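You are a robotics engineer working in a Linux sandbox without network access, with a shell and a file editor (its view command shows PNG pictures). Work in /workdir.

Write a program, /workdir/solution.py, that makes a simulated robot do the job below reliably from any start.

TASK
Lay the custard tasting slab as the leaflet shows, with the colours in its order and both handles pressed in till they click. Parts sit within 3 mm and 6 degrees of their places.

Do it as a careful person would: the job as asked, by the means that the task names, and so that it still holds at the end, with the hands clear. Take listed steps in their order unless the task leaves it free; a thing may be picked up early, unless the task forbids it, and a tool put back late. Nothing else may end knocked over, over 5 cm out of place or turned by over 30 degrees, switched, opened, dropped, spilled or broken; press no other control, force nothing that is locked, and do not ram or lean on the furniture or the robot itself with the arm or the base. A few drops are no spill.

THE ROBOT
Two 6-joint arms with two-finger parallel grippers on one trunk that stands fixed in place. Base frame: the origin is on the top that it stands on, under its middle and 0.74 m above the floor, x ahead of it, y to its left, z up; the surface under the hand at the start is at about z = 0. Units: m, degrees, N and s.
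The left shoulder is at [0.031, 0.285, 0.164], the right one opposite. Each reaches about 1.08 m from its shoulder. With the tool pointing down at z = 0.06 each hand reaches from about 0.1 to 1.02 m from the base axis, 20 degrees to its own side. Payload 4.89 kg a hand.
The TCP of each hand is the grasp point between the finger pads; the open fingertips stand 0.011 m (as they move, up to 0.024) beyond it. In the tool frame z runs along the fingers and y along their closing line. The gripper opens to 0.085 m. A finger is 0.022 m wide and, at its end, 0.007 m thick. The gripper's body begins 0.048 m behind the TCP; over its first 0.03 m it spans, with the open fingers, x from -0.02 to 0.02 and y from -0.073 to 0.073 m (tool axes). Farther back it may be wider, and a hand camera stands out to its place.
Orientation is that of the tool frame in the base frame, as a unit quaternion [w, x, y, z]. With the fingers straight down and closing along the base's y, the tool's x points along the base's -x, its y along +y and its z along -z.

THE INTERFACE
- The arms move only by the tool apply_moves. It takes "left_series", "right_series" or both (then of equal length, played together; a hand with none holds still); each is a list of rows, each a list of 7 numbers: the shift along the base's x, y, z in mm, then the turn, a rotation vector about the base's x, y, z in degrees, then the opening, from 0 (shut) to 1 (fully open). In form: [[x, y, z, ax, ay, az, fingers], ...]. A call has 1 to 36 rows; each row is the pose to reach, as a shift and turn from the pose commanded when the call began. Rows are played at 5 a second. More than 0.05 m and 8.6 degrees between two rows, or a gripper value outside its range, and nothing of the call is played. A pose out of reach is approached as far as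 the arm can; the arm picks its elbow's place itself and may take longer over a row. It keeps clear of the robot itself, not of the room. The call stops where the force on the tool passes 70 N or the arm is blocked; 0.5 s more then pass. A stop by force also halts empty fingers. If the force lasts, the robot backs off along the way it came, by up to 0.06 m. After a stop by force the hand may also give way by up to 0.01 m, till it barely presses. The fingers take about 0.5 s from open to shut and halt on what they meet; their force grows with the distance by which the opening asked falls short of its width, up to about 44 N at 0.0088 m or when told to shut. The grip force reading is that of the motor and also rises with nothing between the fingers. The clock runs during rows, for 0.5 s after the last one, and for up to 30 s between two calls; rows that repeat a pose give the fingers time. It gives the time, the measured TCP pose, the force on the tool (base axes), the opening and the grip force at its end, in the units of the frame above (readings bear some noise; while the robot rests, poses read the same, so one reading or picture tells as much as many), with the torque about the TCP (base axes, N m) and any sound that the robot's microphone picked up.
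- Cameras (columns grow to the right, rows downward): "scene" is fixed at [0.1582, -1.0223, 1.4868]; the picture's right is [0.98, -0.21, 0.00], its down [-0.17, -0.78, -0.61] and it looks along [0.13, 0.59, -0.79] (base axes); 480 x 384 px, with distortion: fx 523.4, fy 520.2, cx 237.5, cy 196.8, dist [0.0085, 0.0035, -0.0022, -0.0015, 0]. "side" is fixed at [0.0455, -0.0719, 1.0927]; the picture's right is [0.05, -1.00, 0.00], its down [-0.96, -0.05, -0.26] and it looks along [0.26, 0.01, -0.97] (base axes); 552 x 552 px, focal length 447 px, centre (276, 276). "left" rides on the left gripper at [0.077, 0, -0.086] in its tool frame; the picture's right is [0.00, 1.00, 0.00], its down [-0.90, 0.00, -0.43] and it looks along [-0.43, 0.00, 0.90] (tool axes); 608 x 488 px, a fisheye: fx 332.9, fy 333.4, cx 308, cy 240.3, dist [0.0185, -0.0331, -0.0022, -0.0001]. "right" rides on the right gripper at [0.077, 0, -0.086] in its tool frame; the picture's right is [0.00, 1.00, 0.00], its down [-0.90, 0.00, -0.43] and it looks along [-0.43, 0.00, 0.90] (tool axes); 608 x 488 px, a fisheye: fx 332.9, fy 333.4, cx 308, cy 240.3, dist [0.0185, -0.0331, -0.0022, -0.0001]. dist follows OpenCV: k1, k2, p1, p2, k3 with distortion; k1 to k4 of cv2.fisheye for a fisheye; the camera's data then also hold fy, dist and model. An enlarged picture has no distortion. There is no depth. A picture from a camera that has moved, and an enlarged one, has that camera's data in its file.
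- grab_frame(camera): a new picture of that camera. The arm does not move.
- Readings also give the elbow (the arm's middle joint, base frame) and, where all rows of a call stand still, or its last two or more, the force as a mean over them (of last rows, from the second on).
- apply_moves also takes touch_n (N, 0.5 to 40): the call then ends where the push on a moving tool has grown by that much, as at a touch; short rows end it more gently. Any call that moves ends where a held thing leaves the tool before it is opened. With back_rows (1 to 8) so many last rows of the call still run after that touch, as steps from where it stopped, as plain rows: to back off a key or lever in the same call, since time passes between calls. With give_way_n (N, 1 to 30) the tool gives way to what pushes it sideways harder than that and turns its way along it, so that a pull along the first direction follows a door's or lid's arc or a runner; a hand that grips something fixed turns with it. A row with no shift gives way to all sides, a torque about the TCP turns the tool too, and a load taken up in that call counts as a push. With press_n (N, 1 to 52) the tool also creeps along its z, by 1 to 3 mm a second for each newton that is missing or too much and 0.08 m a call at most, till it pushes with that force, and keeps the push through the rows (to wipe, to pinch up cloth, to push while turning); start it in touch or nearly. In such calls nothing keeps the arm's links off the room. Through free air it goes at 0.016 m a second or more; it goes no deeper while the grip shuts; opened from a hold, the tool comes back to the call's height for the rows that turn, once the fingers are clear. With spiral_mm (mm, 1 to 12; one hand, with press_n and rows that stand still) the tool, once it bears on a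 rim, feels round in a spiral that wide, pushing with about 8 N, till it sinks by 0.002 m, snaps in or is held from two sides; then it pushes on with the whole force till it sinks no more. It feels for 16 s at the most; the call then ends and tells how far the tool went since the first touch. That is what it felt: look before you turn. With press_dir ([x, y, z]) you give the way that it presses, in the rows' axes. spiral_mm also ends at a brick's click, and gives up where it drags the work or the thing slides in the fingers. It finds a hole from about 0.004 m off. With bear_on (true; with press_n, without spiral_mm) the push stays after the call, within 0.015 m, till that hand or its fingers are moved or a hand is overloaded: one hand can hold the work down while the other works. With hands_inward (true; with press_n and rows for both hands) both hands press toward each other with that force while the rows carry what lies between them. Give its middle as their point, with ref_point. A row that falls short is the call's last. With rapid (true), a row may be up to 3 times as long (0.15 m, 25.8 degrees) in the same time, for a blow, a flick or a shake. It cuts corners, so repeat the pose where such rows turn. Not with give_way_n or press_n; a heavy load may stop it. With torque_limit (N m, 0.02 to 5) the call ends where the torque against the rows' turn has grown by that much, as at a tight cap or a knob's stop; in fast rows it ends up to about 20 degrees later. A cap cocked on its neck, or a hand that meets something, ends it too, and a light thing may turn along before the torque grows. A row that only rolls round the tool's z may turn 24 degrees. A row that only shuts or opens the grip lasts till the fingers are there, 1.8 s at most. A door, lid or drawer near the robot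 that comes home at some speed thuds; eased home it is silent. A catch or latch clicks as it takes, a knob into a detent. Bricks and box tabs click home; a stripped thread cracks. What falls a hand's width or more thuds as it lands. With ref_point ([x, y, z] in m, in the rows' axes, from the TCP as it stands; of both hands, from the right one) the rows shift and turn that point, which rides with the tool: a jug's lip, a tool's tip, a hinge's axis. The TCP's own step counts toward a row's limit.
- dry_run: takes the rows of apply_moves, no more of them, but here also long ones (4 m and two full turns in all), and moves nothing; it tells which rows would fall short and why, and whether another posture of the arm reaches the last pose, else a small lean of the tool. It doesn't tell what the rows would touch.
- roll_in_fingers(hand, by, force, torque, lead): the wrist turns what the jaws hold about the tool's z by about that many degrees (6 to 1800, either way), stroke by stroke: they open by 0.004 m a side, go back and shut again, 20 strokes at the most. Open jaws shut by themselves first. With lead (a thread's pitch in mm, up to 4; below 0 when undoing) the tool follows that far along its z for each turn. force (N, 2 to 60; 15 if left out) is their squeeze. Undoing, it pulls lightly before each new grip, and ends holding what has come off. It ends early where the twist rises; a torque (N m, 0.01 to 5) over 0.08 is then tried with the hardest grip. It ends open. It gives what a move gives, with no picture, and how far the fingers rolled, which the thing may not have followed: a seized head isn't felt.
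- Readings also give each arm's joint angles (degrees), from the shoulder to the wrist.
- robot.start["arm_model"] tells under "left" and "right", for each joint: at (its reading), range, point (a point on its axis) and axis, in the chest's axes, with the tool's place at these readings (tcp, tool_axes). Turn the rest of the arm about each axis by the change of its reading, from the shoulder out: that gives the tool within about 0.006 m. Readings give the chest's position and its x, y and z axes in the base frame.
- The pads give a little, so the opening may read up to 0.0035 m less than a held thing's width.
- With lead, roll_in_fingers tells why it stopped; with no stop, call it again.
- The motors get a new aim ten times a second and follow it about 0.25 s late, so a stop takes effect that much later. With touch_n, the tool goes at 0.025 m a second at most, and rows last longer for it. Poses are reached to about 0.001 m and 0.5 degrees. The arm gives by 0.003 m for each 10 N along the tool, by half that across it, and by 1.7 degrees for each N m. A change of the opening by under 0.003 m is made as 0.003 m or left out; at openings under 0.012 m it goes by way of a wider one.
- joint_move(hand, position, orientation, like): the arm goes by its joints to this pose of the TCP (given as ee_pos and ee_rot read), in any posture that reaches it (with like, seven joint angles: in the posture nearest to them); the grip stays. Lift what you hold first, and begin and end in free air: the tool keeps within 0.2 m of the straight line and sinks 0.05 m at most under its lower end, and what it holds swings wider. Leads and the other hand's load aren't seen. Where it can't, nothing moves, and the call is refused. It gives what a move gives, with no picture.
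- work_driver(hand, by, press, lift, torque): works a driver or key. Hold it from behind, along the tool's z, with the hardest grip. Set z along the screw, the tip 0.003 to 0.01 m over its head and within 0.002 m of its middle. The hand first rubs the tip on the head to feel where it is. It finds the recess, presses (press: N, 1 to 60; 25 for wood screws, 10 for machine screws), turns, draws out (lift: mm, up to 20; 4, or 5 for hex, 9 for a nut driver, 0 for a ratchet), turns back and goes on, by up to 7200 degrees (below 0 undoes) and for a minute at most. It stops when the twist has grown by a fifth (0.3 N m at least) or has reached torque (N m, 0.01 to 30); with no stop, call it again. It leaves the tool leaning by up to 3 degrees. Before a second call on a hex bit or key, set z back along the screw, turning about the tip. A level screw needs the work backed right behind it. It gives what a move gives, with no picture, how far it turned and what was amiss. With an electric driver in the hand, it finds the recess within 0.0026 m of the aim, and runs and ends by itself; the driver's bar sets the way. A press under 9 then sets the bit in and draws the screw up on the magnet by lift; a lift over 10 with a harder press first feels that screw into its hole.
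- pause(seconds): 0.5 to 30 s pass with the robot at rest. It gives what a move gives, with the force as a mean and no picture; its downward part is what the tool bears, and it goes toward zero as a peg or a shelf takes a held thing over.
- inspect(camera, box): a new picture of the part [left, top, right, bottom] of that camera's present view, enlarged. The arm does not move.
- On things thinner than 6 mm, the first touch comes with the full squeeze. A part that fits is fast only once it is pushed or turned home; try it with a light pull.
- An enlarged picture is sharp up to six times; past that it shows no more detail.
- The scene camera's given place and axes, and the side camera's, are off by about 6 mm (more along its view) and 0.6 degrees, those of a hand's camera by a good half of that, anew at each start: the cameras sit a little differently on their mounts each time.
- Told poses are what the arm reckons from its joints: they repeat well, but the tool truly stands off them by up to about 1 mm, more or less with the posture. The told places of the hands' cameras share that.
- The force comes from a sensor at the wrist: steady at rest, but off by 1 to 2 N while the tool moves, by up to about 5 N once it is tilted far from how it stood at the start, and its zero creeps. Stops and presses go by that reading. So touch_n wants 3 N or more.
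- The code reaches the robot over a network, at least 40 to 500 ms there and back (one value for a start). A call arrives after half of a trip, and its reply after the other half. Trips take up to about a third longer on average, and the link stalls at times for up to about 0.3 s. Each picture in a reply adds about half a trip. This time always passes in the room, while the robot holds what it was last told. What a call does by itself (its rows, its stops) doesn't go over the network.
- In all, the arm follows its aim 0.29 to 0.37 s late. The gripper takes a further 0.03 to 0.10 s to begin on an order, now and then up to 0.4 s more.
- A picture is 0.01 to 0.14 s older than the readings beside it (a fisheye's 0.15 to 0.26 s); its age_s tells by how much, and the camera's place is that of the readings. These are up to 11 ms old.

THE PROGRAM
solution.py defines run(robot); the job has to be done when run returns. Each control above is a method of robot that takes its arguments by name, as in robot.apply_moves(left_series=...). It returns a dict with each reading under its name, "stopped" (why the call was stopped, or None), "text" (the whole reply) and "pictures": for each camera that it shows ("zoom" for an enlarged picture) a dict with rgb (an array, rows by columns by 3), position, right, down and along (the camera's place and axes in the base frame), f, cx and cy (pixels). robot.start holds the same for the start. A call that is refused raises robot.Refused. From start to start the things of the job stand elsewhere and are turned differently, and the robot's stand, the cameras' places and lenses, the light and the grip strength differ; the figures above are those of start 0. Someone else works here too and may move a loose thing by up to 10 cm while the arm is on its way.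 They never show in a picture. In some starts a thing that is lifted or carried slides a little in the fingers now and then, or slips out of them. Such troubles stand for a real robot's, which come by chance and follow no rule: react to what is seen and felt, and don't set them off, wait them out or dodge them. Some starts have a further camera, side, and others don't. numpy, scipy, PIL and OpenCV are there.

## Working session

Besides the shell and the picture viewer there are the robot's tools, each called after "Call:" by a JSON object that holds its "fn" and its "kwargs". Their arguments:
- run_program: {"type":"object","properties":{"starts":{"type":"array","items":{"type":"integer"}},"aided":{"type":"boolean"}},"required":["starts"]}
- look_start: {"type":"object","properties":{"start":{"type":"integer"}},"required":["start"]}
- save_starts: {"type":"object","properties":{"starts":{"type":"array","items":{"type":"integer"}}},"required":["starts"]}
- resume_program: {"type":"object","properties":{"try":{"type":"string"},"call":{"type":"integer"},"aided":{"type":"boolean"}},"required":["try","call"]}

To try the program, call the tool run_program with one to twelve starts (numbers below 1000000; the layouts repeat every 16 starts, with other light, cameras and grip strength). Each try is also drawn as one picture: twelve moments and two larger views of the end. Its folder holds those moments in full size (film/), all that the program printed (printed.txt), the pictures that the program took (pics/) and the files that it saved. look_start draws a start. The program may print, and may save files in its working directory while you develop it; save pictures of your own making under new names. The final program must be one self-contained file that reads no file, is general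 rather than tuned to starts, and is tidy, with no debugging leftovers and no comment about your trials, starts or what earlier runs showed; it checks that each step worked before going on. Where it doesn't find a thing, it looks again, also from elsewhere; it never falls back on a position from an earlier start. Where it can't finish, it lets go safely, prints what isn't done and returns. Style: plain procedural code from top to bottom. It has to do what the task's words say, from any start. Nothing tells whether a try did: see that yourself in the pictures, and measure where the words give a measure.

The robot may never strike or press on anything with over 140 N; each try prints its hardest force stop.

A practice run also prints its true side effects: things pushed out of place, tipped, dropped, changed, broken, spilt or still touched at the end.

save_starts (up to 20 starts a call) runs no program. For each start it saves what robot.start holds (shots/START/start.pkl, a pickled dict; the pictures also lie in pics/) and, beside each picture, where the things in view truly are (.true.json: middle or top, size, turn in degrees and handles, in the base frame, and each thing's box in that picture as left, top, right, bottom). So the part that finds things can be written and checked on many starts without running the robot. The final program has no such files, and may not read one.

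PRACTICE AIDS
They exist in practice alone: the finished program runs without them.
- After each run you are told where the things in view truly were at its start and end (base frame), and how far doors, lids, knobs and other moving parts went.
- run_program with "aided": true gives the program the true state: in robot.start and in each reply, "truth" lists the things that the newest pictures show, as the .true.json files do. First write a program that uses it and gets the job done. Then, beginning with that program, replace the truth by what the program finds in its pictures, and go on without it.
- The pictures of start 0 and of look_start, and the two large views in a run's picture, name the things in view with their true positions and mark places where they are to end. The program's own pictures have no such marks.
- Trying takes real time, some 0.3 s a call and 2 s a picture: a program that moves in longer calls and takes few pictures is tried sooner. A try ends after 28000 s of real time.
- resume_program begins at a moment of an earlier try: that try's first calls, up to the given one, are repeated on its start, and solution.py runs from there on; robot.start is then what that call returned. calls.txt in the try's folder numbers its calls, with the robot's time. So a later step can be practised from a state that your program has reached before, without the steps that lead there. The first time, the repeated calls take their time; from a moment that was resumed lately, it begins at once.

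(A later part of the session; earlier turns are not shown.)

View /workdir/v/m.png

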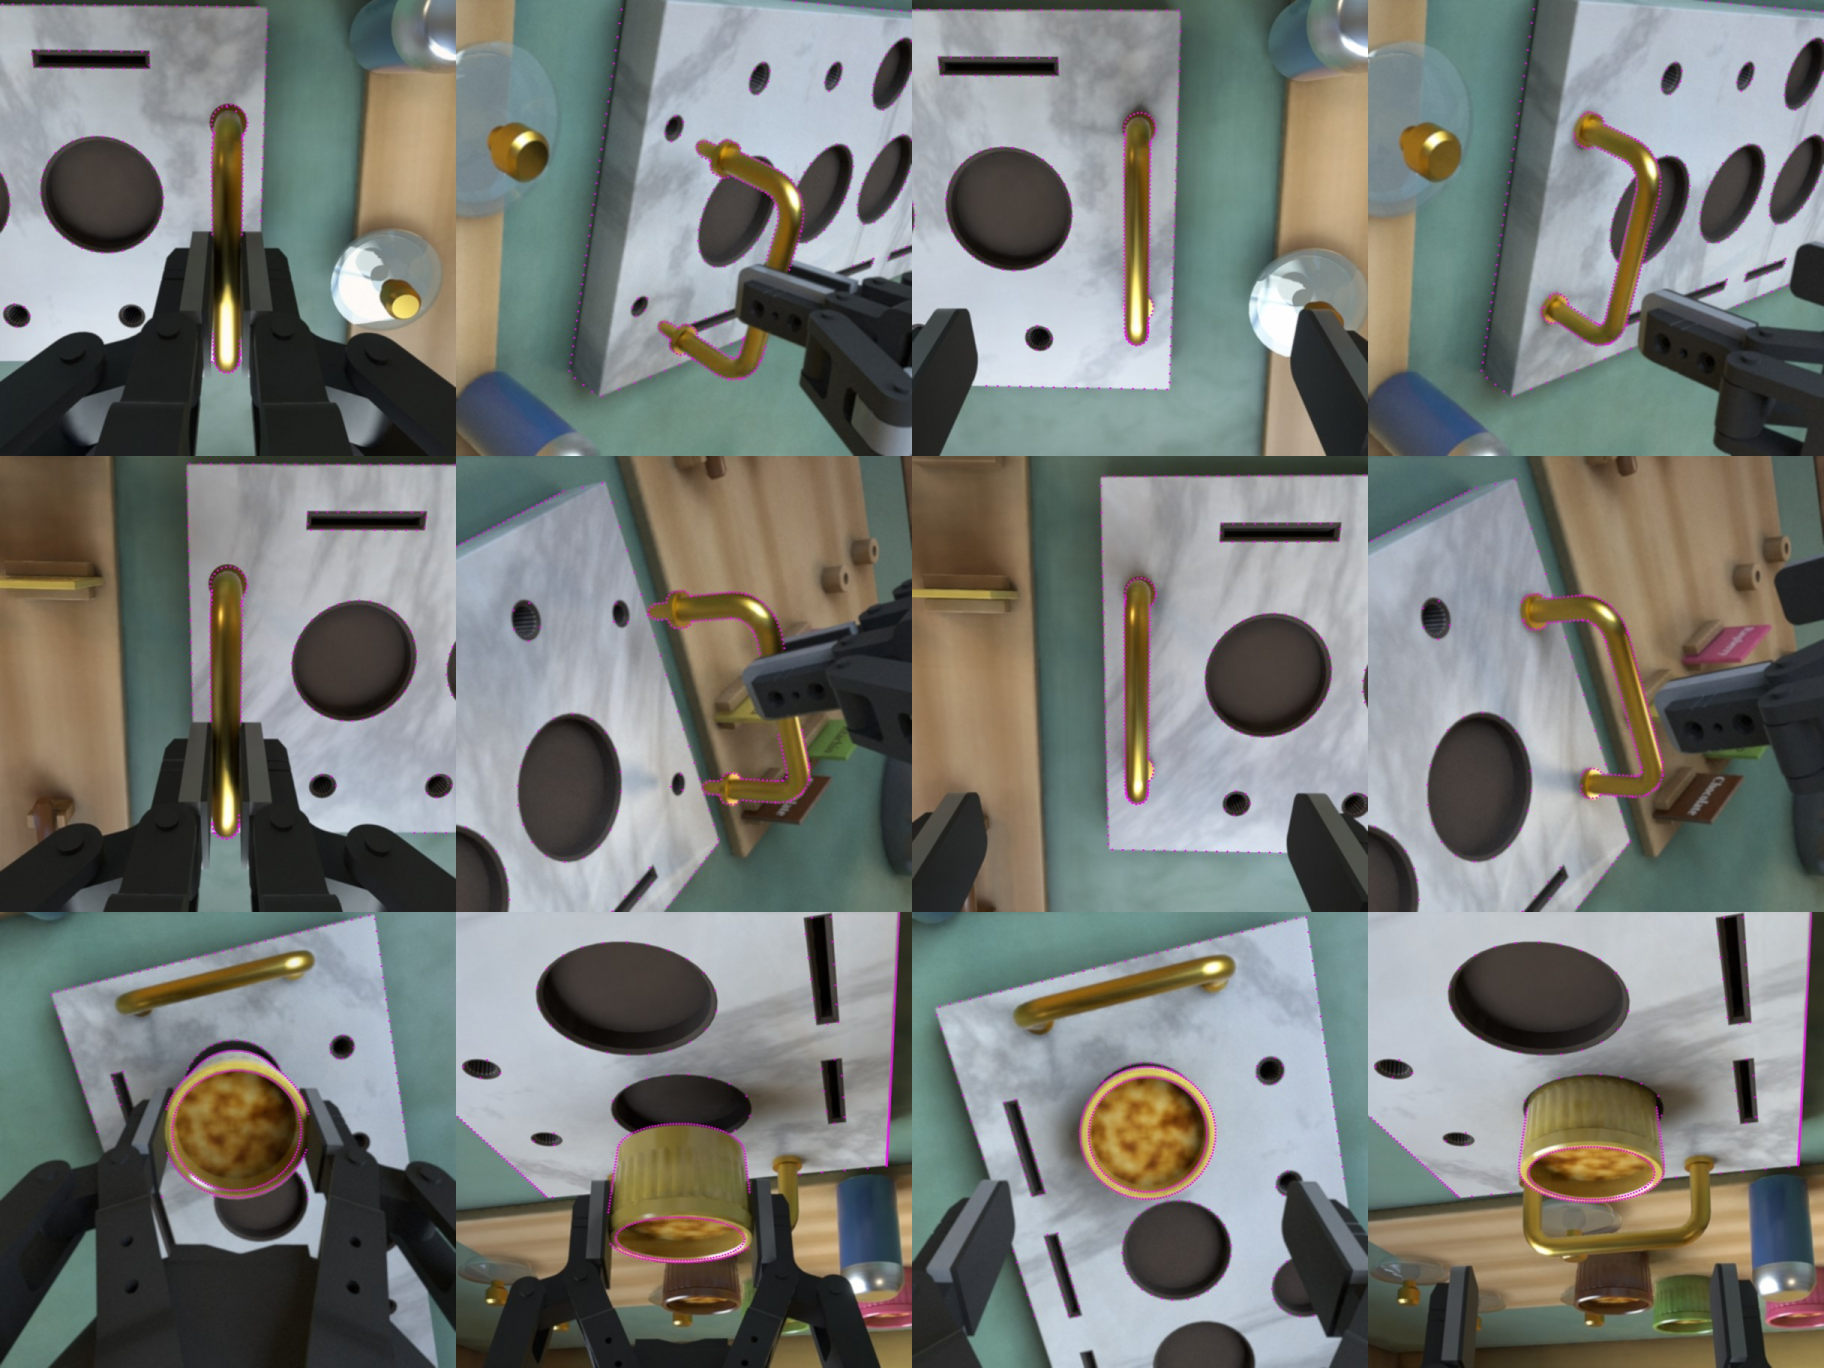

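```bash
cd /workdir && ls && wc -l src/* && cat src/a_head.py src/b_kin.py src/c_models.py
```

```text
base.py
build.py
cal.pkl
cal0.py
cal1.py
cal16.npy
cal16_0.0.npy
cal16_0.5.npy
cal2.py
col.pkl
col2.pkl
dev.py
ex1.py
ex2.py
ex3.py
ex4.py
ex5.py
found.pkl
gt.pkl
meas.py
meas2.py
mont.py
pics
runs
shots
solution.py
src
src_bak1
start0
t1.py
t10.py
t11.py
t12.py
t13.py
t14.py
t2.py
t20.py
t21.py
t22.py
t3.py
t4.py
t5.py
t6.py
t7.py
t8.py
t9.py
v
vis0.py
   72 src/a_head.py
   99 src/b_kin.py
  103 src/c_models.py
  197 src/d_vision.py
  202 src/e_search.py
  107 src/f_room.py
  127 src/g_motion.py
  137 src/h_look.py
  193 src/i_plan.py
  327 src/j_task.py
   45 src/t_base.py
   46 src/t_data.py
   68 src/t_phys1.py
   43 src/t_phys2.py
   65 src/z_dev.py
 1831 total
"""Lays the custard tasting slab. Lengths are in metres, angles in degrees, poses are 4 x 4 matrices."""
import functools
import itertools
from types import SimpleNamespace as Record

import cv2
import numpy as np
from scipy.optimize import linear_sum_assignment
from scipy.spatial import ConvexHull, cKDTree
from scipy.spatial.distance import cdist
from scipy.spatial.transform import Rotation

MM = 0.001
HANDS = ('left', 'right')
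OTHER = {'left': 'right', 'right': 'left'}
SIDE = {'left': 1, 'right': -1}
X, Y, Z = np.eye(3)
rng = np.random.default_rng(0)
state = Record()


class Mishap(Exception):
    """Something did not go as planned."""


# ---------------------------------------------------------------- poses

def pose(position=(0, 0, 0), axes=np.eye(3)):
    T = np.eye(4)
    T[:3, :3], T[:3, 3] = axes, position
    return T


def shift(x=0, y=0, z=0):
    return pose((x, y, z))


def turn(axis, degrees=1):
    return pose(axes=cv2.Rodrigues(np.radians(np.multiply(axis, float(degrees))))[0])


def inverse(T):
    return pose(-T[:3, 3] @ T[:3, :3], T[:3, :3].T)


def apply(T, points):
    return np.asarray(points) @ T[:3, :3].T + T[:3, 3]


def unit(v):
    return v / (np.linalg.norm(v, axis=-1, keepdims=True) + 1e-12)


def cross(a, b):
    return np.array([a[1] * b[2] - a[2] * b[1], a[2] * b[0] - a[0] * b[2], a[0] * b[1] - a[1] * b[0]])


def angle(a, b):
    return np.degrees(np.arccos(np.clip(unit(a) @ unit(b), -1, 1)))


def difference(A, B):
    """The shift and the rotation vector that take pose A to pose B, in the outer frame."""
    return B[:3, 3] - A[:3, 3], Rotation.from_matrix(B[:3, :3] @ A[:3, :3].T).as_rotvec(degrees=True)


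def displaced(T, offset, rotation=(0, 0, 0)):
    return pose(T[:3, 3] + offset, turn(rotation)[:3, :3] @ T[:3, :3])


def block(xs, ys, zs):
    return np.array(list(itertools.product(xs, ys, zs)), float)

# ---------------------------------------------------------------- the arms and grippers

UPPER_ARM, FOREARM, WRIST_OFFSET, WRIST, HAND_LENGTH = 0.425, 0.392, 0.134, 0.1, 0.242
JOINT_LOW = np.array([-160, -85, 10, -55, 20, -168])
JOINT_HIGH = np.array([160, 100, 157, 260, 160, 168])
FULL_GAP = 0.085
LINK_RADIUS = 0.07
DOWN = turn(Y, 180)
CAMERA = shift(0.077, 0, -0.086) @ turn(Y, -25.5) @ turn(Z, 90)
CORNERS, LATTICE = (block(*[np.linspace(0, 1, count)] * 3) for count in (2, 5))


def shoulder(hand):
    return np.array([0.06, 0.42 * SIDE[hand], 0.164])


def arm_plane(hand, swing):
    """The directions along the arm and along its elbow's axis, for a swing in radians."""
    c, s = np.cos(swing), np.sin(swing)
    return np.array([c, s, 0]), SIDE[hand] * np.array([s, -c, 0])


def forward(hand, joints):
    """The tool's pose, and the points from the shoulder to the wrist's centre."""
    s, q = SIDE[hand], np.radians(joints)
    ahead, across = arm_plane(hand, -s * q[0])
    upper, fore, link = (np.sin(a) * ahead + np.cos(a) * Z for a in (q[1], q[1] + q[2], q[1] + q[2] - q[3] + np.pi / 2))
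    chain = np.cumsum([shoulder(hand), UPPER_ARM * upper, FOREARM * fore, WRIST_OFFSET * across, WRIST * link], axis=0)
    z = np.cos(q[4]) * across + s * np.sin(q[4]) * cross(link, across)
    x = -np.cos(q[5]) * link + s * np.sin(q[5]) * cross(z, link)
    return pose(chain[-1] + HAND_LENGTH * z, np.array([x, cross(z, x), z]).T), chain


def solve(hand, T):
    """The joint angles that reach a pose with the elbow up, or None."""
    s, x, z = SIDE[hand], T[:3, 0], T[:3, 2]
    wrist = T[:3, 3] - HAND_LENGTH * z - shoulder(hand)
    radius = np.hypot(wrist[0], wrist[1])
    if radius <= WRIST_OFFSET:
        return None
    swing = np.arctan2(wrist[1], wrist[0]) + s * np.arcsin(WRIST_OFFSET / radius)
    ahead, across = arm_plane(hand, swing)
    link = s * unit(cross(across, z))
    out, up = (wrist - WRIST * link) @ ahead, (wrist - WRIST * link)[2]
    bend = (out ** 2 + up ** 2 - UPPER_ARM ** 2 - FOREARM ** 2) / (2 * UPPER_ARM * FOREARM)
    if abs(bend) > 1:
        return None
    elbow = np.arccos(bend)
    lift = np.arctan2(out, up) - np.arctan2(FOREARM * np.sin(elbow), UPPER_ARM + FOREARM * bend)
    pitch = lift + elbow + np.pi / 2 - np.arctan2(link @ ahead, link[2]) % (2 * np.pi)
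    roll = np.arctan2(s * cross(link, x) @ z, -link @ x)
    return np.degrees([-s * swing, lift, elbow, pitch, np.arccos(np.clip(z @ across, -1, 1)), roll])


def fingertip(gap):
    """How far the fingertips stand beyond the TCP."""
    return np.sqrt(0.057 ** 2 - (gap / 2 - 0.006) ** 2) - 0.033


@functools.cache
def gripper(gap):
    """The hand as rounded boxes in the tool frame, each a lower corner, an upper corner and a radius; fingers first."""
    tip, g = fingertip(gap) / MM, gap / 2 / MM
    finger = [(-11, g, tip - 38, 11, g + 7, tip, 0), (-11, g, tip - 38, 11, g + 15, tip - 6, 0),
              (-14, g, tip - 55, 14, g + 32, tip - 38, 0), (-20, g, -70, 20, min(77, g + 50), tip - 55, 0)]
    mirrored = [(x0, -y1, z0, x1, -y0, z1, r) for x0, y0, z0, x1, y1, z1, r in finger]
    body = [(-20, -70, -90, 20, 70, -48, 0), (-55, -28, -125, 99, 28, -78, 0), (0, 0, -242, 0, 0, -120, 45),
            (0, 0, -242, 0, 0, -242, 68)]
    return np.float32(finger + mirrored + body) * MM


def stance(hand, joints, gap, load=None):
    """An arm at these joint angles, with balls that cover its links and boxes that cover its hand and its load."""
    T, chain = forward(hand, joints)
    upper_arm = np.linspace(*chain[:2], 8) + 0.138 * unit(chain[3] - chain[2])
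    balls = np.vstack([np.linspace(chain[0] * (1, 1, 0), chain[0], 3), upper_arm, np.linspace(*chain[1:3], 7), chain[3]])
    boxes = gripper(gap) if load is None else np.vstack([gripper(gap), np.float32([*load.min(0), *load.max(0), 0])])
    return Record(hand=hand, joints=joints, pose=T, balls=balls, boxes=boxes)


def reach(hand, T, gap, load=None):
    """The arm with its tool at a pose, or None where the joints do not allow it."""
    joints = solve(hand, T)
    allowed = joints is not None and (JOINT_LOW < joints).all() and (joints < JOINT_HIGH).all()
    return stance(hand, joints, gap, load) if allowed else None


def box_points(T, boxes, lattice=CORNERS):
    """Points through a hand's boxes, and the radius at each."""
    points = boxes[:, None, :3] + lattice * (boxes[:, None, 3:6] - boxes[:, None, :3])
    return apply(T, points.reshape(-1, 3)), np.repeat(boxes[:, 6], len(lattice))


def box_distances(points, T, boxes):
    """How far each point is from the nearest of a hand's boxes."""
    local = np.float32(T[:3, :3].T @ (points - T[:3, 3]).T)
    squares = sum((np.maximum(np.minimum(local[k], boxes[:, k + 3, None]), boxes[:, k, None]) - local[k]) ** 2 for k in range(3))
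    return (np.sqrt(squares) - boxes[:, 6:]).min(0)

# ---------------------------------------------------------------- the shapes of the things, drawn in millimetres
# A part's frame has the axes that the slab has once the part is in place: x to the right, y to the back, z up.

UPRIGHT = np.eye(4)


def lathe(*profile, at=(0, 0), sides=32):
    a = np.arange(sides) * 2 * np.pi / sides
    return np.vstack([np.c_[at[0] + r * np.cos(a), at[1] + r * np.sin(a), np.full(sides, z)] for r, z in profile])


def span(middle, size):
    return middle - size / 2, middle + size / 2


def surface(vertices):
    """Points all over a convex solid, and the normals there."""
    hull = ConvexHull(vertices)
    faces = vertices[hull.simplices]
    areas = np.linalg.norm(np.cross(faces[:, 1] - faces[:, 0], faces[:, 2] - faces[:, 0]), axis=1)
    chosen = rng.choice(len(faces), int(hull.area / MM ** 2), p=areas / areas.sum())
    return np.einsum('nk,nkd->nd', rng.dirichlet([1, 1, 1], len(chosen)), faces[chosen]), hull.equations[chosen, :3]


def thinned(points, spacing):
    return points[np.unique(np.round(points / spacing), axis=0, return_index=True)[1]]


def shape(name, solids, marks=(), rests=(UPRIGHT,)):
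    """A union of convex solids, each with its colour; marks are level patches on them, rests the ways it can lie."""
    pieces = [(vertices * MM, colour) for vertices, colour in [*solids, *marks]]
    planes = [np.unique(ConvexHull(vertices).equations.round(7), axis=0) for vertices, _ in pieces[:len(solids)]]
    points, normals = zip(*(surface(vertices) for vertices, _ in pieces[:len(solids)]))
    skin = thinned(np.vstack([vertices for vertices, _ in pieces] + list(points)), (12 if name in ('leaflet', 'post') else 3) * MM)
    colours = np.repeat([colour for _, colour in solids], [len(some) for some in points]).astype(object)
    points, normals = np.vstack(points), np.vstack(normals)
    for sides in planes:
        colours[((points + normals * MM / 2) @ sides[:, :3].T + sides[:, 3] < 0).all(1)] = None
    for vertices, colour in pieces[len(solids):]:
        sides = ConvexHull(vertices[:, :2]).equations
        colours[(np.abs(points[:, 2] - vertices[0, 2]) < MM / 2) & (points[:, :2] @ sides[:, :2].T + sides[:, 2] < 0).all(1)] = colour
    chosen = {colour: rng.choice(np.flatnonzero(colours == colour), 60 + int(np.sum(colours == colour) / 500))
              for colour in dict.fromkeys(c for _, c in pieces if c != 'fixture')}
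    corners = np.vstack([vertices for vertices, _ in pieces])
    middle = (corners.min(0) + corners.max(0)) / 2
    return Record(name=name, pieces=pieces, planes=np.vstack(planes), firsts=np.cumsum([0] + [len(p) for p in planes[:-1]]),
                  skin=skin, corners=thinned(corners[ConvexHull(corners).vertices], 3 * MM),
                  middle=middle, radius=np.linalg.norm(corners - middle, axis=1).max(), rests=rests,
                  loose=name not in ('slab', 'board', 'leaflet', 'post'),
                  probes={colour: (points[some], normals[some]) for colour, some in chosen.items()})


def handle_shape():
    circle = lathe((4.5, 0), sides=12)
    rings = [np.c_[circle[:, 0], 28 + (12 + circle[:, 1]) * np.sin(a), -12 + (12 + circle[:, 1]) * np.cos(a)]
             for a in np.linspace(0, np.pi / 2, 5)]
    half = [np.vstack(pair) for pair in zip(rings, rings[1:])]
    half += [lathe(*profile, at=(0, 40), sides=12) for profile in
             (((4.5, -12), (4.5, -32)), ((6.6, -32), (6.6, -36)), ((3, -36), (3, -44.5), (1.5, -47.5)))]
    flip = np.array([1, -1, 1])
    solids = [np.vstack([rings[0], rings[0] * flip]), *half, *(v * flip for v in half)]
    return shape('handle', [(v, 'gold') for v in solids], rests=(turn(Y, 90), UPRIGHT))


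def spoon_shape():
    bowl = lathe((1, -1.4), (0.85, 0.8), (0.55, 2.3), (0.1, 3), sides=20)[:, [0, 2, 1]] * (10.5, 1, 14.8) + (0, 0, 40.3)
    return shape('spoon', [(lathe((3.4, -54.5), (4.4, -53.5), (4.4, 5.5), (3, 7), sides=16), 'brown'),
                           (lathe((1.3, 7), (1.3, 27), sides=8), 'steel'), (bowl, 'steel')],
                 rests=(turn(X, -90), turn(X, 90), UPRIGHT))


SLAB_TOP, BOARD_TOP = 22, 9
POT_XS, POT_Y, SLOT_Y, BACK_Y = (-105, -35, 35, 105), -4, -64, 58
SPOON_XS, HANDLE_XS = (-115, -58, 58, 115), (-162, 162)
FLAVOURS = ('yellow', 'brown', 'pink', 'green')

SLAB = shape('slab', [(block(span(0, 356), span(0, 170), (-SLAB_TOP, 0)), 'marble')], [
    *((lathe((28, 0), at=(x, POT_Y)), 'dark') for x in POT_XS),
    *((block(span(x, 48.5), span(SLOT_Y, 7), [0]), 'dark') for x in POT_XS),
    *((lathe((6.5, 0), at=(x, BACK_Y)), 'dark') for x in SPOON_XS), (lathe((18.25, 0), at=(0, BACK_Y)), 'dark'),
    *((lathe((5, 0), at=(x, y)), 'dark') for x in HANDLE_XS for y in (-40, 40))])
HANDLE, SPOON = handle_shape(), spoon_shape()
POTS = {c: shape(c + ' pot', [(lathe((25, 0), (28.1, 31), (28.2, 35), (27.4, 36)), c)], [(lathe((24.5, 36)), 'custard')],
                 (UPRIGHT, turn(X, 88))) for c in FLAVOURS}
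TAGS = {c: shape(c + ' tag', [(block(span(0, 43.6), span(0, 3), (0.4, 35.6)), c)], rests=(UPRIGHT, turn(X, 90))) for c in FLAVOURS}
LID = shape('lid', [(lathe((8, 20), (8, 28.3), (6.2, 30)), 'gold'), (lathe((4.6, 13), (4.6, 20), sides=16), 'gold'),
                    (lathe((23.5, 0), (28, 7), (28, 8.4), (15, 13)), 'glass')], rests=(UPRIGHT, turn(X, 135)))
SHAKER = shape('shaker', [(lathe((15.7, 0), (15.7, 48)), 'blue'), (lathe((16.3, 48), (16.3, 55.6), (12.5, 61.2)), 'steel')],
               rests=(UPRIGHT, turn(X, 90)))

PLANK = (block(span(0, 235), span(0, 320), (0, BOARD_TOP)), 'wood')
HOLDERS = list(itertools.product((40, 90), (-140, -60)))
BOARDS = {'left': shape('board', [PLANK]), 'right': shape('board', [
    PLANK, *((lathe((8.3, BOARD_TOP), (8.3, 21), at=at, sides=12), 'fixture') for at in HOLDERS),
    *((block(span(x, 36), span(y + side, 5), (BOARD_TOP, 17)), 'fixture')
      for x in (-90, -25) for y in (-135, -75) for side in (-4.5, 4.5)),
    *((block(span(x + side, 5), span(y, 8), (BOARD_TOP, 26)), 'fixture')
      for x in (-79.5, -26.5, 26.5, 79.5) for y in (42.5, 101) for side in (-7, 7))])}
SHEET = shift(z=5.5) @ turn(X, 60)
LEAFLET = shape('leaflet', [(apply(SHEET, block(span(0, 422), (0, 301), (-2, 0))), 'paper')])

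POST = shape('post', [(lathe((76, 0), (76, 60), (62, 100), (62, 225), sides=20), 'dark')])
```

```bash
cd /workdir && cat src/d_vision.py src/e_search.py
```

```text
# ---------------------------------------------------------------- fitting shapes to pictures

STEPS = 20


def make_view(hand, picture, arms):
    """An enlarged picture with its camera, and both arms as they stood."""
    told = pose(picture['position'], np.array([picture['right'], picture['down'], picture['along']]).T)
    light = cv2.GaussianBlur((picture['rgb'].astype(np.float32) / 255) ** 2.2, (0, 0), 0.7)
    return Record(hand=hand, told=told, pose=told @ state.mount[hand], f=picture['f'], light=light, arms=arms, maps={},
                  centre=np.array([picture['cx'], picture['cy']]) - 0.5)


def project(view, points):
    local = (points - view.pose[:3, 3]) @ view.pose[:3, :3]
    return local[..., :2] / np.maximum(local[..., 2:], 0.01) * view.f + view.centre


def sample(image, pixels, border=cv2.BORDER_CONSTANT):
    """The image at rows of pixels; not a number outside it."""
    return cv2.remap(image, np.float32(pixels), None, cv2.INTER_LINEAR, borderMode=border, borderValue=(np.nan,) * 4)


def crossings(points, eye, planes, firsts):
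    """Where the lines from the points (0) to the eye (1) enter and leave each convex solid."""
    depth = points @ planes[:, :3].T + planes[:, 3]
    rate = depth - (planes[:, :3] @ eye + planes[:, 3]) + 1e-12
    at = depth / rate
    return (np.maximum.reduceat(np.where(rate > 0, at, -9), firsts, axis=1),
            np.minimum.reduceat(np.where(rate < 0, at, 9), firsts, axis=1))


def hidden(view, points, thing):
    """Which points the arms and the other things hide."""
    eye, result = view.pose[:3, 3], np.zeros(len(points), bool)
    rays = unit(points - eye)
    for arm in view.arms.values():
        a, b = apply(inverse(arm.pose), points)[:, None], apply(inverse(arm.pose), eye)
        margin = 0.8 * arm.boxes[:, 6:] + MM / 2
        near, far = (arm.boxes[:, :3] - margin - a) / (b - a), (arm.boxes[:, 3:6] + margin - a) / (b - a)
        enter, leave = np.minimum(near, far).max(2), np.maximum(near, far).min(2)
        result |= ((leave > np.maximum(enter, 0)) & (enter < 0.8)).any(1)
        depths = np.clip(rays @ (arm.balls - eye).T, 0, np.linalg.norm(points - eye, axis=1)[:, None])
        result |= (np.linalg.norm(eye + depths[..., None] * rays[:, None] - arm.balls, axis=2) < 0.06).any(1)
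    for other in state.things:
        if other is not thing and other.pose is not None:
            near = np.linalg.norm(np.cross(apply(other.pose, other.shape.middle) - eye, rays), axis=1) < other.shape.radius
            if near.any():
                back = inverse(other.pose)
                enter, leave = crossings(apply(back, points[near]), apply(back, eye), other.shape.planes, other.shape.firsts)
                result[near] |= (leave > np.maximum(enter, 0.008)).any(1)
    return result


def outline(view, thing, T):
    """Points along the thing's visible outlines, with their outward normals in the picture and their colours."""
    form, eye = thing.shape, view.pose[:3, 3]
    scale = np.linalg.norm(apply(T, form.middle) - eye) / view.f
    spacing = max(4, (form.radius / 30) / scale)
    points, normals, owners = [], [], []
    for index, (vertices, _) in enumerate(form.pieces):
        world = apply(T, vertices)
        pixels = project(view, world)
        loop = cv2.convexHull(np.float32(pixels), returnPoints=False)[:, 0]
        loop = np.append(loop, loop[0])
        sides = np.diff(pixels[loop], axis=0)
        run = np.append(0, np.cumsum(np.hypot(*sides.T) + 1e-9))
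        at = np.arange(min(spacing, run[-1]) / 2, run[-1], spacing)[:400]
        side = np.searchsorted(run, at) - 1
        share = ((at - run[side]) / (run[side + 1] - run[side]))[:, None]
        points.append(world[loop[side]] * (1 - share) + world[loop[side + 1]] * share)
        normals.append(unit(sides[side, ::-1] * (1, -1)))
        owners.append(np.full(len(at), index))
    points, normals, owners = np.vstack(points), np.vstack(normals), np.concatenate(owners)
    colours = np.array([colour for _, colour in form.pieces])
    solids = colours[:len(form.firsts)]
    beside = points + 0.3 * MM * normals @ view.pose[:3, :2].T
    enter, leave = crossings(apply(inverse(T), beside), apply(inverse(T), eye), form.planes, form.firsts)
    covered = (leave > enter) & ((colours[owners, None] == solids) | ((leave > 0.008) & (solids != 'glass')))
    shown = ~covered.any(1)
    shown[shown] = ~hidden(view, points[shown], thing)
    return points[shown], normals[shown], colours[owners[shown]]


def edge_profiles(view, thing, T, reach):
    """Lines across the thing's outlines: their points, directions and steps, and along each the marks of an edge."""
    points, normals, colours = outline(view, thing, T)
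    pixels = project(view, points)
    inside = ((pixels > 3) & (pixels < np.array(view.light.shape[1::-1]) - 4)).all(1)
    if not inside.any():
        return None
    points, normals, colours, pixels = points[inside], normals[inside], colours[inside], pixels[inside]
    scale = (points - view.pose[:3, 3]) @ view.pose[:3, 2] / view.f
    step = np.maximum(max(reach / STEPS, MM / 8) / scale, 0.5)[:, None, None]
    lines = pixels[:, None] + np.arange(-STEPS - 6, STEPS + 7)[:, None] * step * normals[:, None]
    along = normals[:, None, ::-1] * (1, -1) * 1.5
    light = sum(sample(view.light, lines + k * along, cv2.BORDER_REPLICATE) for k in (-1, 0, 1)) / 3
    rise = light[:, 8:-4] - light[:, 4:-8]
    change = rise / (cv2.blur(light, (13, 1))[:, 6:-6] + 0.01)
    shade = change.mean(2)
    contrast = np.sqrt(shade ** 2 + 6 * ((change - shade[..., None]) ** 2).sum(2))
    score = contrast / (contrast + 0.3) * ((colours != 'dark')[:, None] | (shade > 0))
    for colour in set(colours) & set(TINTS) - {'dark', 'marble', 'paper'}:
        chance = cv2.blur(sample(colour_map(view, colour), lines[colours == colour], cv2.BORDER_REPLICATE), (5, 1))
        drop = np.clip(chance[:, 2:-10] - chance[:, 10:-2], -0.2, 0.5)
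        score[colours == colour] *= 0.8 + 0.4 * drop if colour in ('steel', 'glass') else 0.35 + 1.3 * drop
    across = np.c_[normals, -(normals * (pixels - view.centre)).sum(1) / view.f] @ view.pose[:3, :3].T
    return points, across, step.ravel() * scale, score, np.linalg.norm(rise, axis=2)


def all_profiles(views, thing, T, reach):
    found = [profiles for profiles in (edge_profiles(view, thing, T, reach) for view in views) if profiles]
    return [np.concatenate(column) for column in zip(*found)] if sum(len(f[0]) for f in found) >= 12 else None


def nearest_edges(steps, score, rise, reach):
    """For each line, the offset of its likeliest edge and that edge's score."""
    places, row = np.arange(-STEPS, STEPS + 1), np.arange(len(score))
    best = np.argmax(score * np.exp(-0.7 * (places / np.maximum(reach / steps, 4)[:, None]) ** 2), axis=1).clip(4, 2 * STEPS - 4)
    steepest = np.argmax(rise[row[:, None], best[:, None] + np.arange(-3, 4)], axis=1) - 3
    sharp = np.abs(steepest) < 3
    before, top, after = (np.where(sharp, rise[row, best + steepest + k], score[row, best + k]) for k in (-1, 0, 1))
    between = np.clip((before - after) / (before - 2 * top + after - 1e-9), -1, 1) / 2
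    return (places[best] + steepest * sharp + between) * steps, score[row, best]


def boldest_step(rows, steps, score, reach, stiffness, pull):
    """The change of pose that puts the most edge under the outlines, found by narrowing random trials."""
    mean, spread = np.zeros(6), np.linalg.inv(stiffness + rows.T @ rows / len(rows) * 12 / reach ** 2)
    padded, row = np.pad(score, ((0, 0), (1, 1))), np.arange(len(rows))
    for _ in range(10):
        trials = np.vstack([mean, np.zeros(6), rng.multivariate_normal(mean, spread, 200, method='eigh')])
        places = np.clip(trials @ rows.T / steps + STEPS + 1.5, 0, 2 * STEPS + 2).astype(int)
        merit = padded[row, places].mean(1) - 0.004 * ((trials - pull) @ stiffness * (trials - pull)).sum(1)
        best = trials[np.argsort(-merit)[:16]]
        mean, spread = best.mean(0), 0.3 * spread + 0.7 * np.cov(best.T)
    return best[0]


def robust_step(rows, offsets, score, reach, stiffness, pull):
    """The change of the unknowns that best explains the edges' offsets, against a spring toward pull."""
    step, trust = np.zeros(rows.shape[1]), np.clip(score / 0.3, 0, 1) ** 2
    for spread in reach * np.array([0.8, 0.5, 0.35, 0.25]):
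        weights = trust / (1 + ((offsets - rows @ step) / max(spread, 0.4 * MM)) ** 2) ** 2 / (0.8 * MM) ** 2
        step = np.linalg.solve((rows.T * weights) @ rows + stiffness, (rows.T * weights) @ offsets + stiffness @ pull)
    return step


def springs(millimetres, degrees, axes=np.eye(3)):
    """The stiffness of a belief in a pose that is unsure by so much along and about the axes."""
    both = np.kron(np.eye(2), axes)
    return both @ np.diag(np.r_[np.ones(3) * millimetres * MM, np.ones(3) * np.radians(degrees)] ** -2.0) @ both.T


def fit(thing, views, guess, stiffness, reaches=(6, 3), pivot=None):
    """The pose near the guess at which the thing's outlines lie on the pictures' edges, and the share of them that do."""
    T, pivot = guess, shift(*(thing.shape.middle if pivot is None else pivot))
    for turn_number, reach in enumerate(np.array([*reaches, 1.5, 1]) * MM):
        profiles = all_profiles(views, thing, T, reach)
        if profiles is None:
            return guess, 0.0
        points, across, steps, score, rise = profiles
        rows = np.c_[across, np.cross(points - (T @ pivot)[:3, 3], across)]
        offset, rotation = difference(T @ pivot, guess @ pivot)
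        pull = np.r_[offset, np.radians(rotation)]
        if turn_number < len(reaches):
            step = boldest_step(rows, steps, score, reach, stiffness, pull)
        else:
            offsets, score = nearest_edges(steps, score, rise, reach)
            step = robust_step(rows, offsets, score, reach, stiffness, pull)
        T = displaced(T @ pivot, step[:3], np.degrees(step[3:])) @ inverse(pivot)
    return T, float(np.mean((np.abs(offsets - rows @ step) < np.maximum(0.6 * MM, 2.5 * steps)) * np.clip(score / 0.3, 0, 1)))


def calibrate(hand, views, slab):
    """Fits the camera's place on the hand and the slab's pose together; gives the share of outlines that agree."""
    stiffness = np.zeros((12, 12))
    stiffness[:6, :6], stiffness[6:, 6:] = springs((50, 50, 0.5), (0.1, 0.1, 20)), springs(5, 0.6)
    for reach in np.array([8, 5, 3, 2, 1.3, 1]) * MM:
        found = []
        for view in views:
            profiles = all_profiles([view], slab, slab.pose, 1.5 * reach)
            if profiles is None:
                return 0.0
            (points, across), axes = profiles[:2], view.pose[:3, :3]
            found.append(np.c_[across, np.cross(points - slab.pose[:3, 3], across), -across @ axes,
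                               -np.cross(points - view.pose[:3, 3], across) @ axes, np.transpose(nearest_edges(*profiles[2:], reach))])
        found = np.vstack(found)
        offset, rotation = difference(state.mount[hand], np.eye(4))
        pull = np.r_[0, 0, SLAB_TOP * MM - slab.pose[2, 3], cross(slab.pose[:3, 2], Z), offset, np.radians(rotation)]
        step = robust_step(found[:, :12], found[:, 12], found[:, 13], reach, stiffness, pull)
        slab.pose = displaced(slab.pose, step[:3], np.degrees(step[3:6]))
        state.mount[hand] = state.mount[hand] @ displaced(np.eye(4), step[6:9], np.degrees(step[9:]))
        for view in views:
            view.pose = view.told @ state.mount[hand]
    return float(np.mean(np.abs(found[:, 12]) < 0.6 * MM))


# ---------------------------------------------------------------- finding things by their colours
# A tint is the mean and the spread of three mixes of log red, green and blue against the marble: warmth, purple, level.

MIXES = np.float32([[0.5, 0, -0.5], [0.64, -1, 0.36], [0, 1, 0]])
TINTS = {'wood': ((0.54, 0.04, -1.0), (0.13, 0.045, 0.65)), 'table': ((-0.06, -0.37, -0.85), (0.12, 0.07, 0.65)),
         'marble': ((0, 0, -0.1), (0.07, 0.03, 0.45)), 'dark': ((0.21, 0.09, -2.5), (0.1, 0.04, 0.45)),
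         'paper': ((0.2, -0.01, -0.6), (0.1, 0.04, 0.5)), 'gold': ((1.2, -0.3, -1.2), (0.35, 0.11, 0.9)),
         'custard': ((1.28, -0.17, -1.2), (0.28, 0.17, 0.7)), 'yellow': ((0.93, -0.32, -0.5), (0.17, 0.09, 0.65)),
         'brown': ((0.66, 0.21, -2.05), (0.24, 0.065, 0.6)), 'pink': ((0.53, 1.1, -1.7), (0.15, 0.32, 0.7)),
         'green': ((0.55, -0.77, -0.85), (0.15, 0.17, 0.6)), 'blue': ((-0.3, 0, -2.0), (0.35, 0.1, 0.5)),
         'steel': ((0, 0.01, -0.5), (0.19, 0.06, 0.9)), 'glass': ((0.04, -0.07, -0.4), (0.16, 0.08, 0.75))}
LOOK_ALIKE = ({'gold', 'custard'}, {'gold', 'yellow'}, {'marble', 'steel', 'glass'}, {'paper', 'steel', 'glass'},
              {'blue', 'steel'}, {'blue', 'dark'}, {'wood', 'dark'}, {'wood', 'paper'})
UNSEEN = 0.18
ON_TABLE = springs((20, 20, 0.5), (0.1, 0.1, 10))


def colour_map(view, colour):
    """For each pixel, the chance that it shows the colour."""
    if not view.maps:
        features, likely = cv2.split((np.log(view.light + 0.003) - np.float32(state.white[view.hand])) @ MIXES.T), {}
        for name, (means, spreads) in TINTS.items():
            off = sum(((feature - mean) / spread) ** 2 for feature, mean, spread in zip(features, means, spreads))
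            likely[name] = (1 + off / 8) ** -5.5 * ((3 if name in ('wood', 'table') else 1) / float(np.prod(spreads)))
        for name in TINTS:
            rivals = sum(likely[other] for other in TINTS if other == name or not any({name, other} <= a for a in LOOK_ALIKE))
            view.maps[name] = np.uint8(255 * likely[name] / (rivals + 0.02))
    return view.maps[colour] / np.float32(255)


def colour_clues(view, thing):
    """The maps of the thing's colours, without the fingers, the other known things and wide dull patches."""
    arm = view.arms[view.hand]
    solids = np.split(box_points(arm.pose, arm.boxes[:8])[0], 8)
    for other in state.things:
        if other is not thing and other.pose is not None:
            solids += [apply(other.pose, vertices) for vertices, colour in other.shape.pieces if colour not in ('marble', 'wood', 'fixture')]
    explained = np.zeros(view.light.shape[:2], np.uint8)
    for vertices in solids:
        if ((vertices - view.pose[:3, 3]) @ view.pose[:3, 2] > 0.01).all():
            cv2.fillConvexPoly(explained, cv2.convexHull(np.int32(project(view, vertices).round())), 1)
    explained = cv2.dilate(explained, np.ones((3, 3))) > 0
    clues, around = {}, (int(0.12 / view.pose[2, 3] * view.f),) * 2
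    for colour in thing.shape.probes:
        chance = cv2.GaussianBlur(np.where(explained, np.float32(UNSEEN), colour_map(view, colour)), (0, 0), 1.5)
        clues[colour] = np.maximum(chance - cv2.blur(chance, around), 0) if colour in ('brown', 'blue', 'steel') else chance
    return clues


def colour_score(form, views, clues, poses):
    """For each pose, how well the pictures show the shape's colours there."""
    scores = []
    for colour, (points, normals) in form.probes.items():
        found = weight = 0
        for view, maps in zip(views, clues):
            local = np.float32(inverse(view.pose) @ poses)
            axes, origin = local[:, :3, :3], local[:, :3, 3:]
            seen = axes @ np.float32(points.T) + origin
            pixels = (seen[:, :2] / np.maximum(seen[:, 2:], 0.01) * view.f).transpose(0, 2, 1) + view.centre
            facing = np.maximum(0, -unit((origin * axes).sum(1)) @ np.float32(normals.T))
            values = sample(maps[colour], pixels)
            facing = np.where(np.isnan(values), 0.3 * facing, facing)
            found, weight = found + (facing * np.nan_to_num(values, nan=UNSEEN)).sum(1), weight + facing.sum(1)
        scores.append((found + UNSEEN / 5) / (weight + 0.2))
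    return np.sqrt(scores[0] * np.mean(scores, axis=0))


def random_turns(spreads, count):
    return Rotation.from_rotvec(rng.normal(size=(count, 3)) * spreads, degrees=True).as_matrix()


def lowest(form, poses):
    return (poses[:, 2, :3] @ form.corners.T).min(1) + poses[:, 2, 3]


def random_poses(form, view, clue, rest, count):
    """Resting poses that put some point of the shape on some pixel of its main colour."""
    chances = np.float64(clue.ravel() * (clue.ravel() > 0.45)) + 1e-9
    rows, columns = np.unravel_index(rng.choice(clue.size, count, p=chances / chances.sum()), clue.shape)
    rays = np.c_[(np.c_[columns, rows] - view.centre) / view.f, np.ones(count)] @ view.pose[:3, :3].T
    loose, poses = form.loose, np.tile(np.eye(4), (count, 1, 1))
    poses[:, :3, :3] = random_turns((0, 0, 999), count) @ random_turns((6 * loose, 6 * loose, 0), count) @ rest[:3, :3]
    points = next(iter(form.probes.values()))[0]
    anchors = np.einsum('nij,nj->ni', poses[:, :3, :3], points[rng.integers(len(points), size=count)])
    heights = anchors[:, 2] - lowest(form, poses) + loose * rng.choice([0, 9, 9, 14, 20], count) * MM
    poses[:, :3, 3] = view.pose[:3, 3] + rays * ((heights - view.pose[2, 3]) / np.minimum(rays[:, 2], -0.1))[:, None] - anchors
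    return poses


def oddness(form, poses, rest):
    """A penalty for floating, sunk and tilted poses, and for those off the table."""
    middles = poses[:, :3] @ np.append(form.middle, 1)
    return (40 * np.maximum(0, np.abs(lowest(form, poses) - 0.024) - 0.026) + 0.6 * (1 - poses[:, 2, :3] @ rest[2, :3])
            + (np.abs(middles[:, :2] - (0.41, 0.04)) > (0.3, 0.66)).any(1))


def best_distinct(form, poses, scores, count, spacing):
    """The indices of the best poses, of which no two put the shape in nearly the same place."""
    order = np.argsort(-scores)
    marks = poses[order, :3] @ np.c_[[form.middle, form.middle + Z * form.radius / 2], [1, 1]].T
    chosen = []
    while len(order) and len(chosen) < count:
        chosen.append(order[0])
        apart = np.abs(marks - marks[0]).max((1, 2)) > spacing
        order, marks = order[apart], marks[apart]
    return chosen


def likely_poses(form, views, clues, count):
    """For each way of resting, up to so many poses at which the shape's colours show in the pictures."""
    found = []
    for rest in form.rests:
        poses = np.vstack([random_poses(form, view, next(iter(maps.values())), rest, 6000 // len(views))
                           for view, maps in zip(views, clues)])
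        scores = colour_score(form, views, clues, poses) - oddness(form, poses, rest)
        poses = poses[best_distinct(form, poses, scores, 8 * count, form.radius / 4)]
        for step in np.geomspace(0.12, 0.012, 18):
            trials = np.repeat(poses, 10, axis=0)
            freedom = (np.arange(len(trials)) % 10 > 0)[:, None] * step
            middles = trials[:, :3] @ np.append(form.middle, 1)
            middles += rng.normal(size=middles.shape) * freedom * (1, 1, form.loose) * form.radius * 0.7
            trials[:, :3, :3] = random_turns(freedom * (form.loose, form.loose, 1) * 60, len(trials)) @ trials[:, :3, :3]
            trials[:, :3, 3] = middles - trials[:, :3, :3] @ form.middle
            scores = (colour_score(form, views, clues, trials) - oddness(form, trials, rest)).reshape(-1, 10)
            poses = trials[np.arange(len(poses)) * 10 + scores.argmax(1)]
        scores = scores.max(1)
        found += [poses[i] for i in best_distinct(form, poses, scores, count, form.radius / 3) if scores[i] > 0.22]
    return found


def sightings(thing, views, T):
    """In how many of the views most of the thing shows."""
    points = apply(T, thing.shape.corners)
    inside = [(np.abs(project(view, points) - view.light.shape[0] / 2) < view.light.shape[0] / 2).all(1) for view in views]
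    return sum(np.mean(some & ~hidden(view, points, thing)) > 0.45 for view, some in zip(views, inside))


def clashes(form, T):
    """Whether a known part already fills much of that place."""
    skins = [apply(other.pose, other.shape.skin) for other in state.things if other.pose is not None and other.shape.loose]
    return bool(skins) and np.mean(cKDTree(np.vstack(skins)).query(apply(T, form.skin))[0] < 3 * MM) > 0.3


def find(things, views):
    """Looks in the views for things of one shape and gives poses to those that it finds."""
    thing, form = things[0], things[0].shape
    clues, found = [colour_clues(view, thing) for view in views], []
    guesses = likely_poses(form, views, clues, len(things) + 2)
    for guess in guesses if form.loose else guesses + [T @ turn(Z, 180) for T in guesses]:
        T, support = fit(thing, views, guess, *((springs(5, 12), (8, 3)) if form.loose else (ON_TABLE, (24, 8))))
        colour = colour_score(form, views, clues, T[None])[0]
        if support > (0.7 if form.loose else 0.55) and colour > 0.28 and sightings(thing, views, T) >= min(2, len(views)):
            found.append((support * (1 + colour), T))
    for _, T in sorted(found, key=lambda entry: -entry[0]):
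        missing = [thing for thing in things if thing.pose is None]
        if missing and not (form.loose and clashes(form, T)):
            missing[0].pose = T


def take_white(hand, views, slab):
    """Takes the marble, or while the slab is not found the palest pixels, as that camera's white."""
    if slab.pose is None:
        light = views[0].light[::4, ::4].reshape(-1, 3)
        light = light[np.argsort(light.min(1))][int(0.9 * len(light)):int(0.97 * len(light))]
    else:
        points, normals = SLAB.probes['marble']
        points = apply(slab.pose, points[normals[:, 2] > 0.9])
        light = np.vstack([sample(view.light, project(view, points)[None])[0] for view in views])
        light = light[light.max(1) <= max(0.93, np.nanpercentile(light.max(1), 15))]
    state.white[hand] = np.log(np.median(light, axis=0) + 0.003)
    for view in views:
        view.maps.clear()


def table_edge(views, starts, outward):
    """How far outward the table's green is seen to go, from these starting points."""
    grid = starts[:, None] + np.arange(0, 0.4, 0.005)[:, None] * outward
    chances = np.array([sample(colour_map(view, 'table'), project(view, grid)) for view in views])
    green = cv2.blur(np.nan_to_num(chances).max(0), (5, 1)) > 0.5
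    return np.percentile([line[np.flatnonzero(row).max(initial=0)] @ outward for line, row in zip(grid, green)], 70)


def find_leaflet(leaflet, view):
    """The paper takes the colour of the light, so it is found by its edges alone."""
    guesses = [shift(x, y) @ turn(Z, -90) for x in np.arange(0.44, 0.65, 0.04) for y in np.arange(-0.2, 0.25, 0.04)]
    T, support = max((fit(leaflet, [view], guess, springs((20, 20, 0.3), (0.1, 0.1, 3)), (30, 8)) for guess in guesses
                      if sightings(leaflet, [view], guess)), key=lambda found: found[1], default=(None, 0))
    leaflet.pose = T if support > 0.7 else None


def read_order(view, leaflet):
    """The flavours from left to right, as the leaflet's two pictures of the tags show them."""
    patch = block(np.arange(-5, 6), np.arange(-4, 5), [0])
    shown = np.zeros((4, 4))
    for place, height in itertools.product(range(4), (42.7, 143.1)):
        points = apply(SHEET, patch + (-37 + 20.6 * place, height - 4.4 * place, 0)) * MM
        pixels = project(view, apply(leaflet.pose, points))[None]
        shown[place] += [np.nan_to_num(sample(colour_map(view, flavour), pixels)).mean() / 2 for flavour in FLAVOURS]
    order = linear_sum_assignment(-shown)[1]
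    return [FLAVOURS[i] for i in order] if np.sort(shown[range(4), order])[1] > 0.25 else None
```

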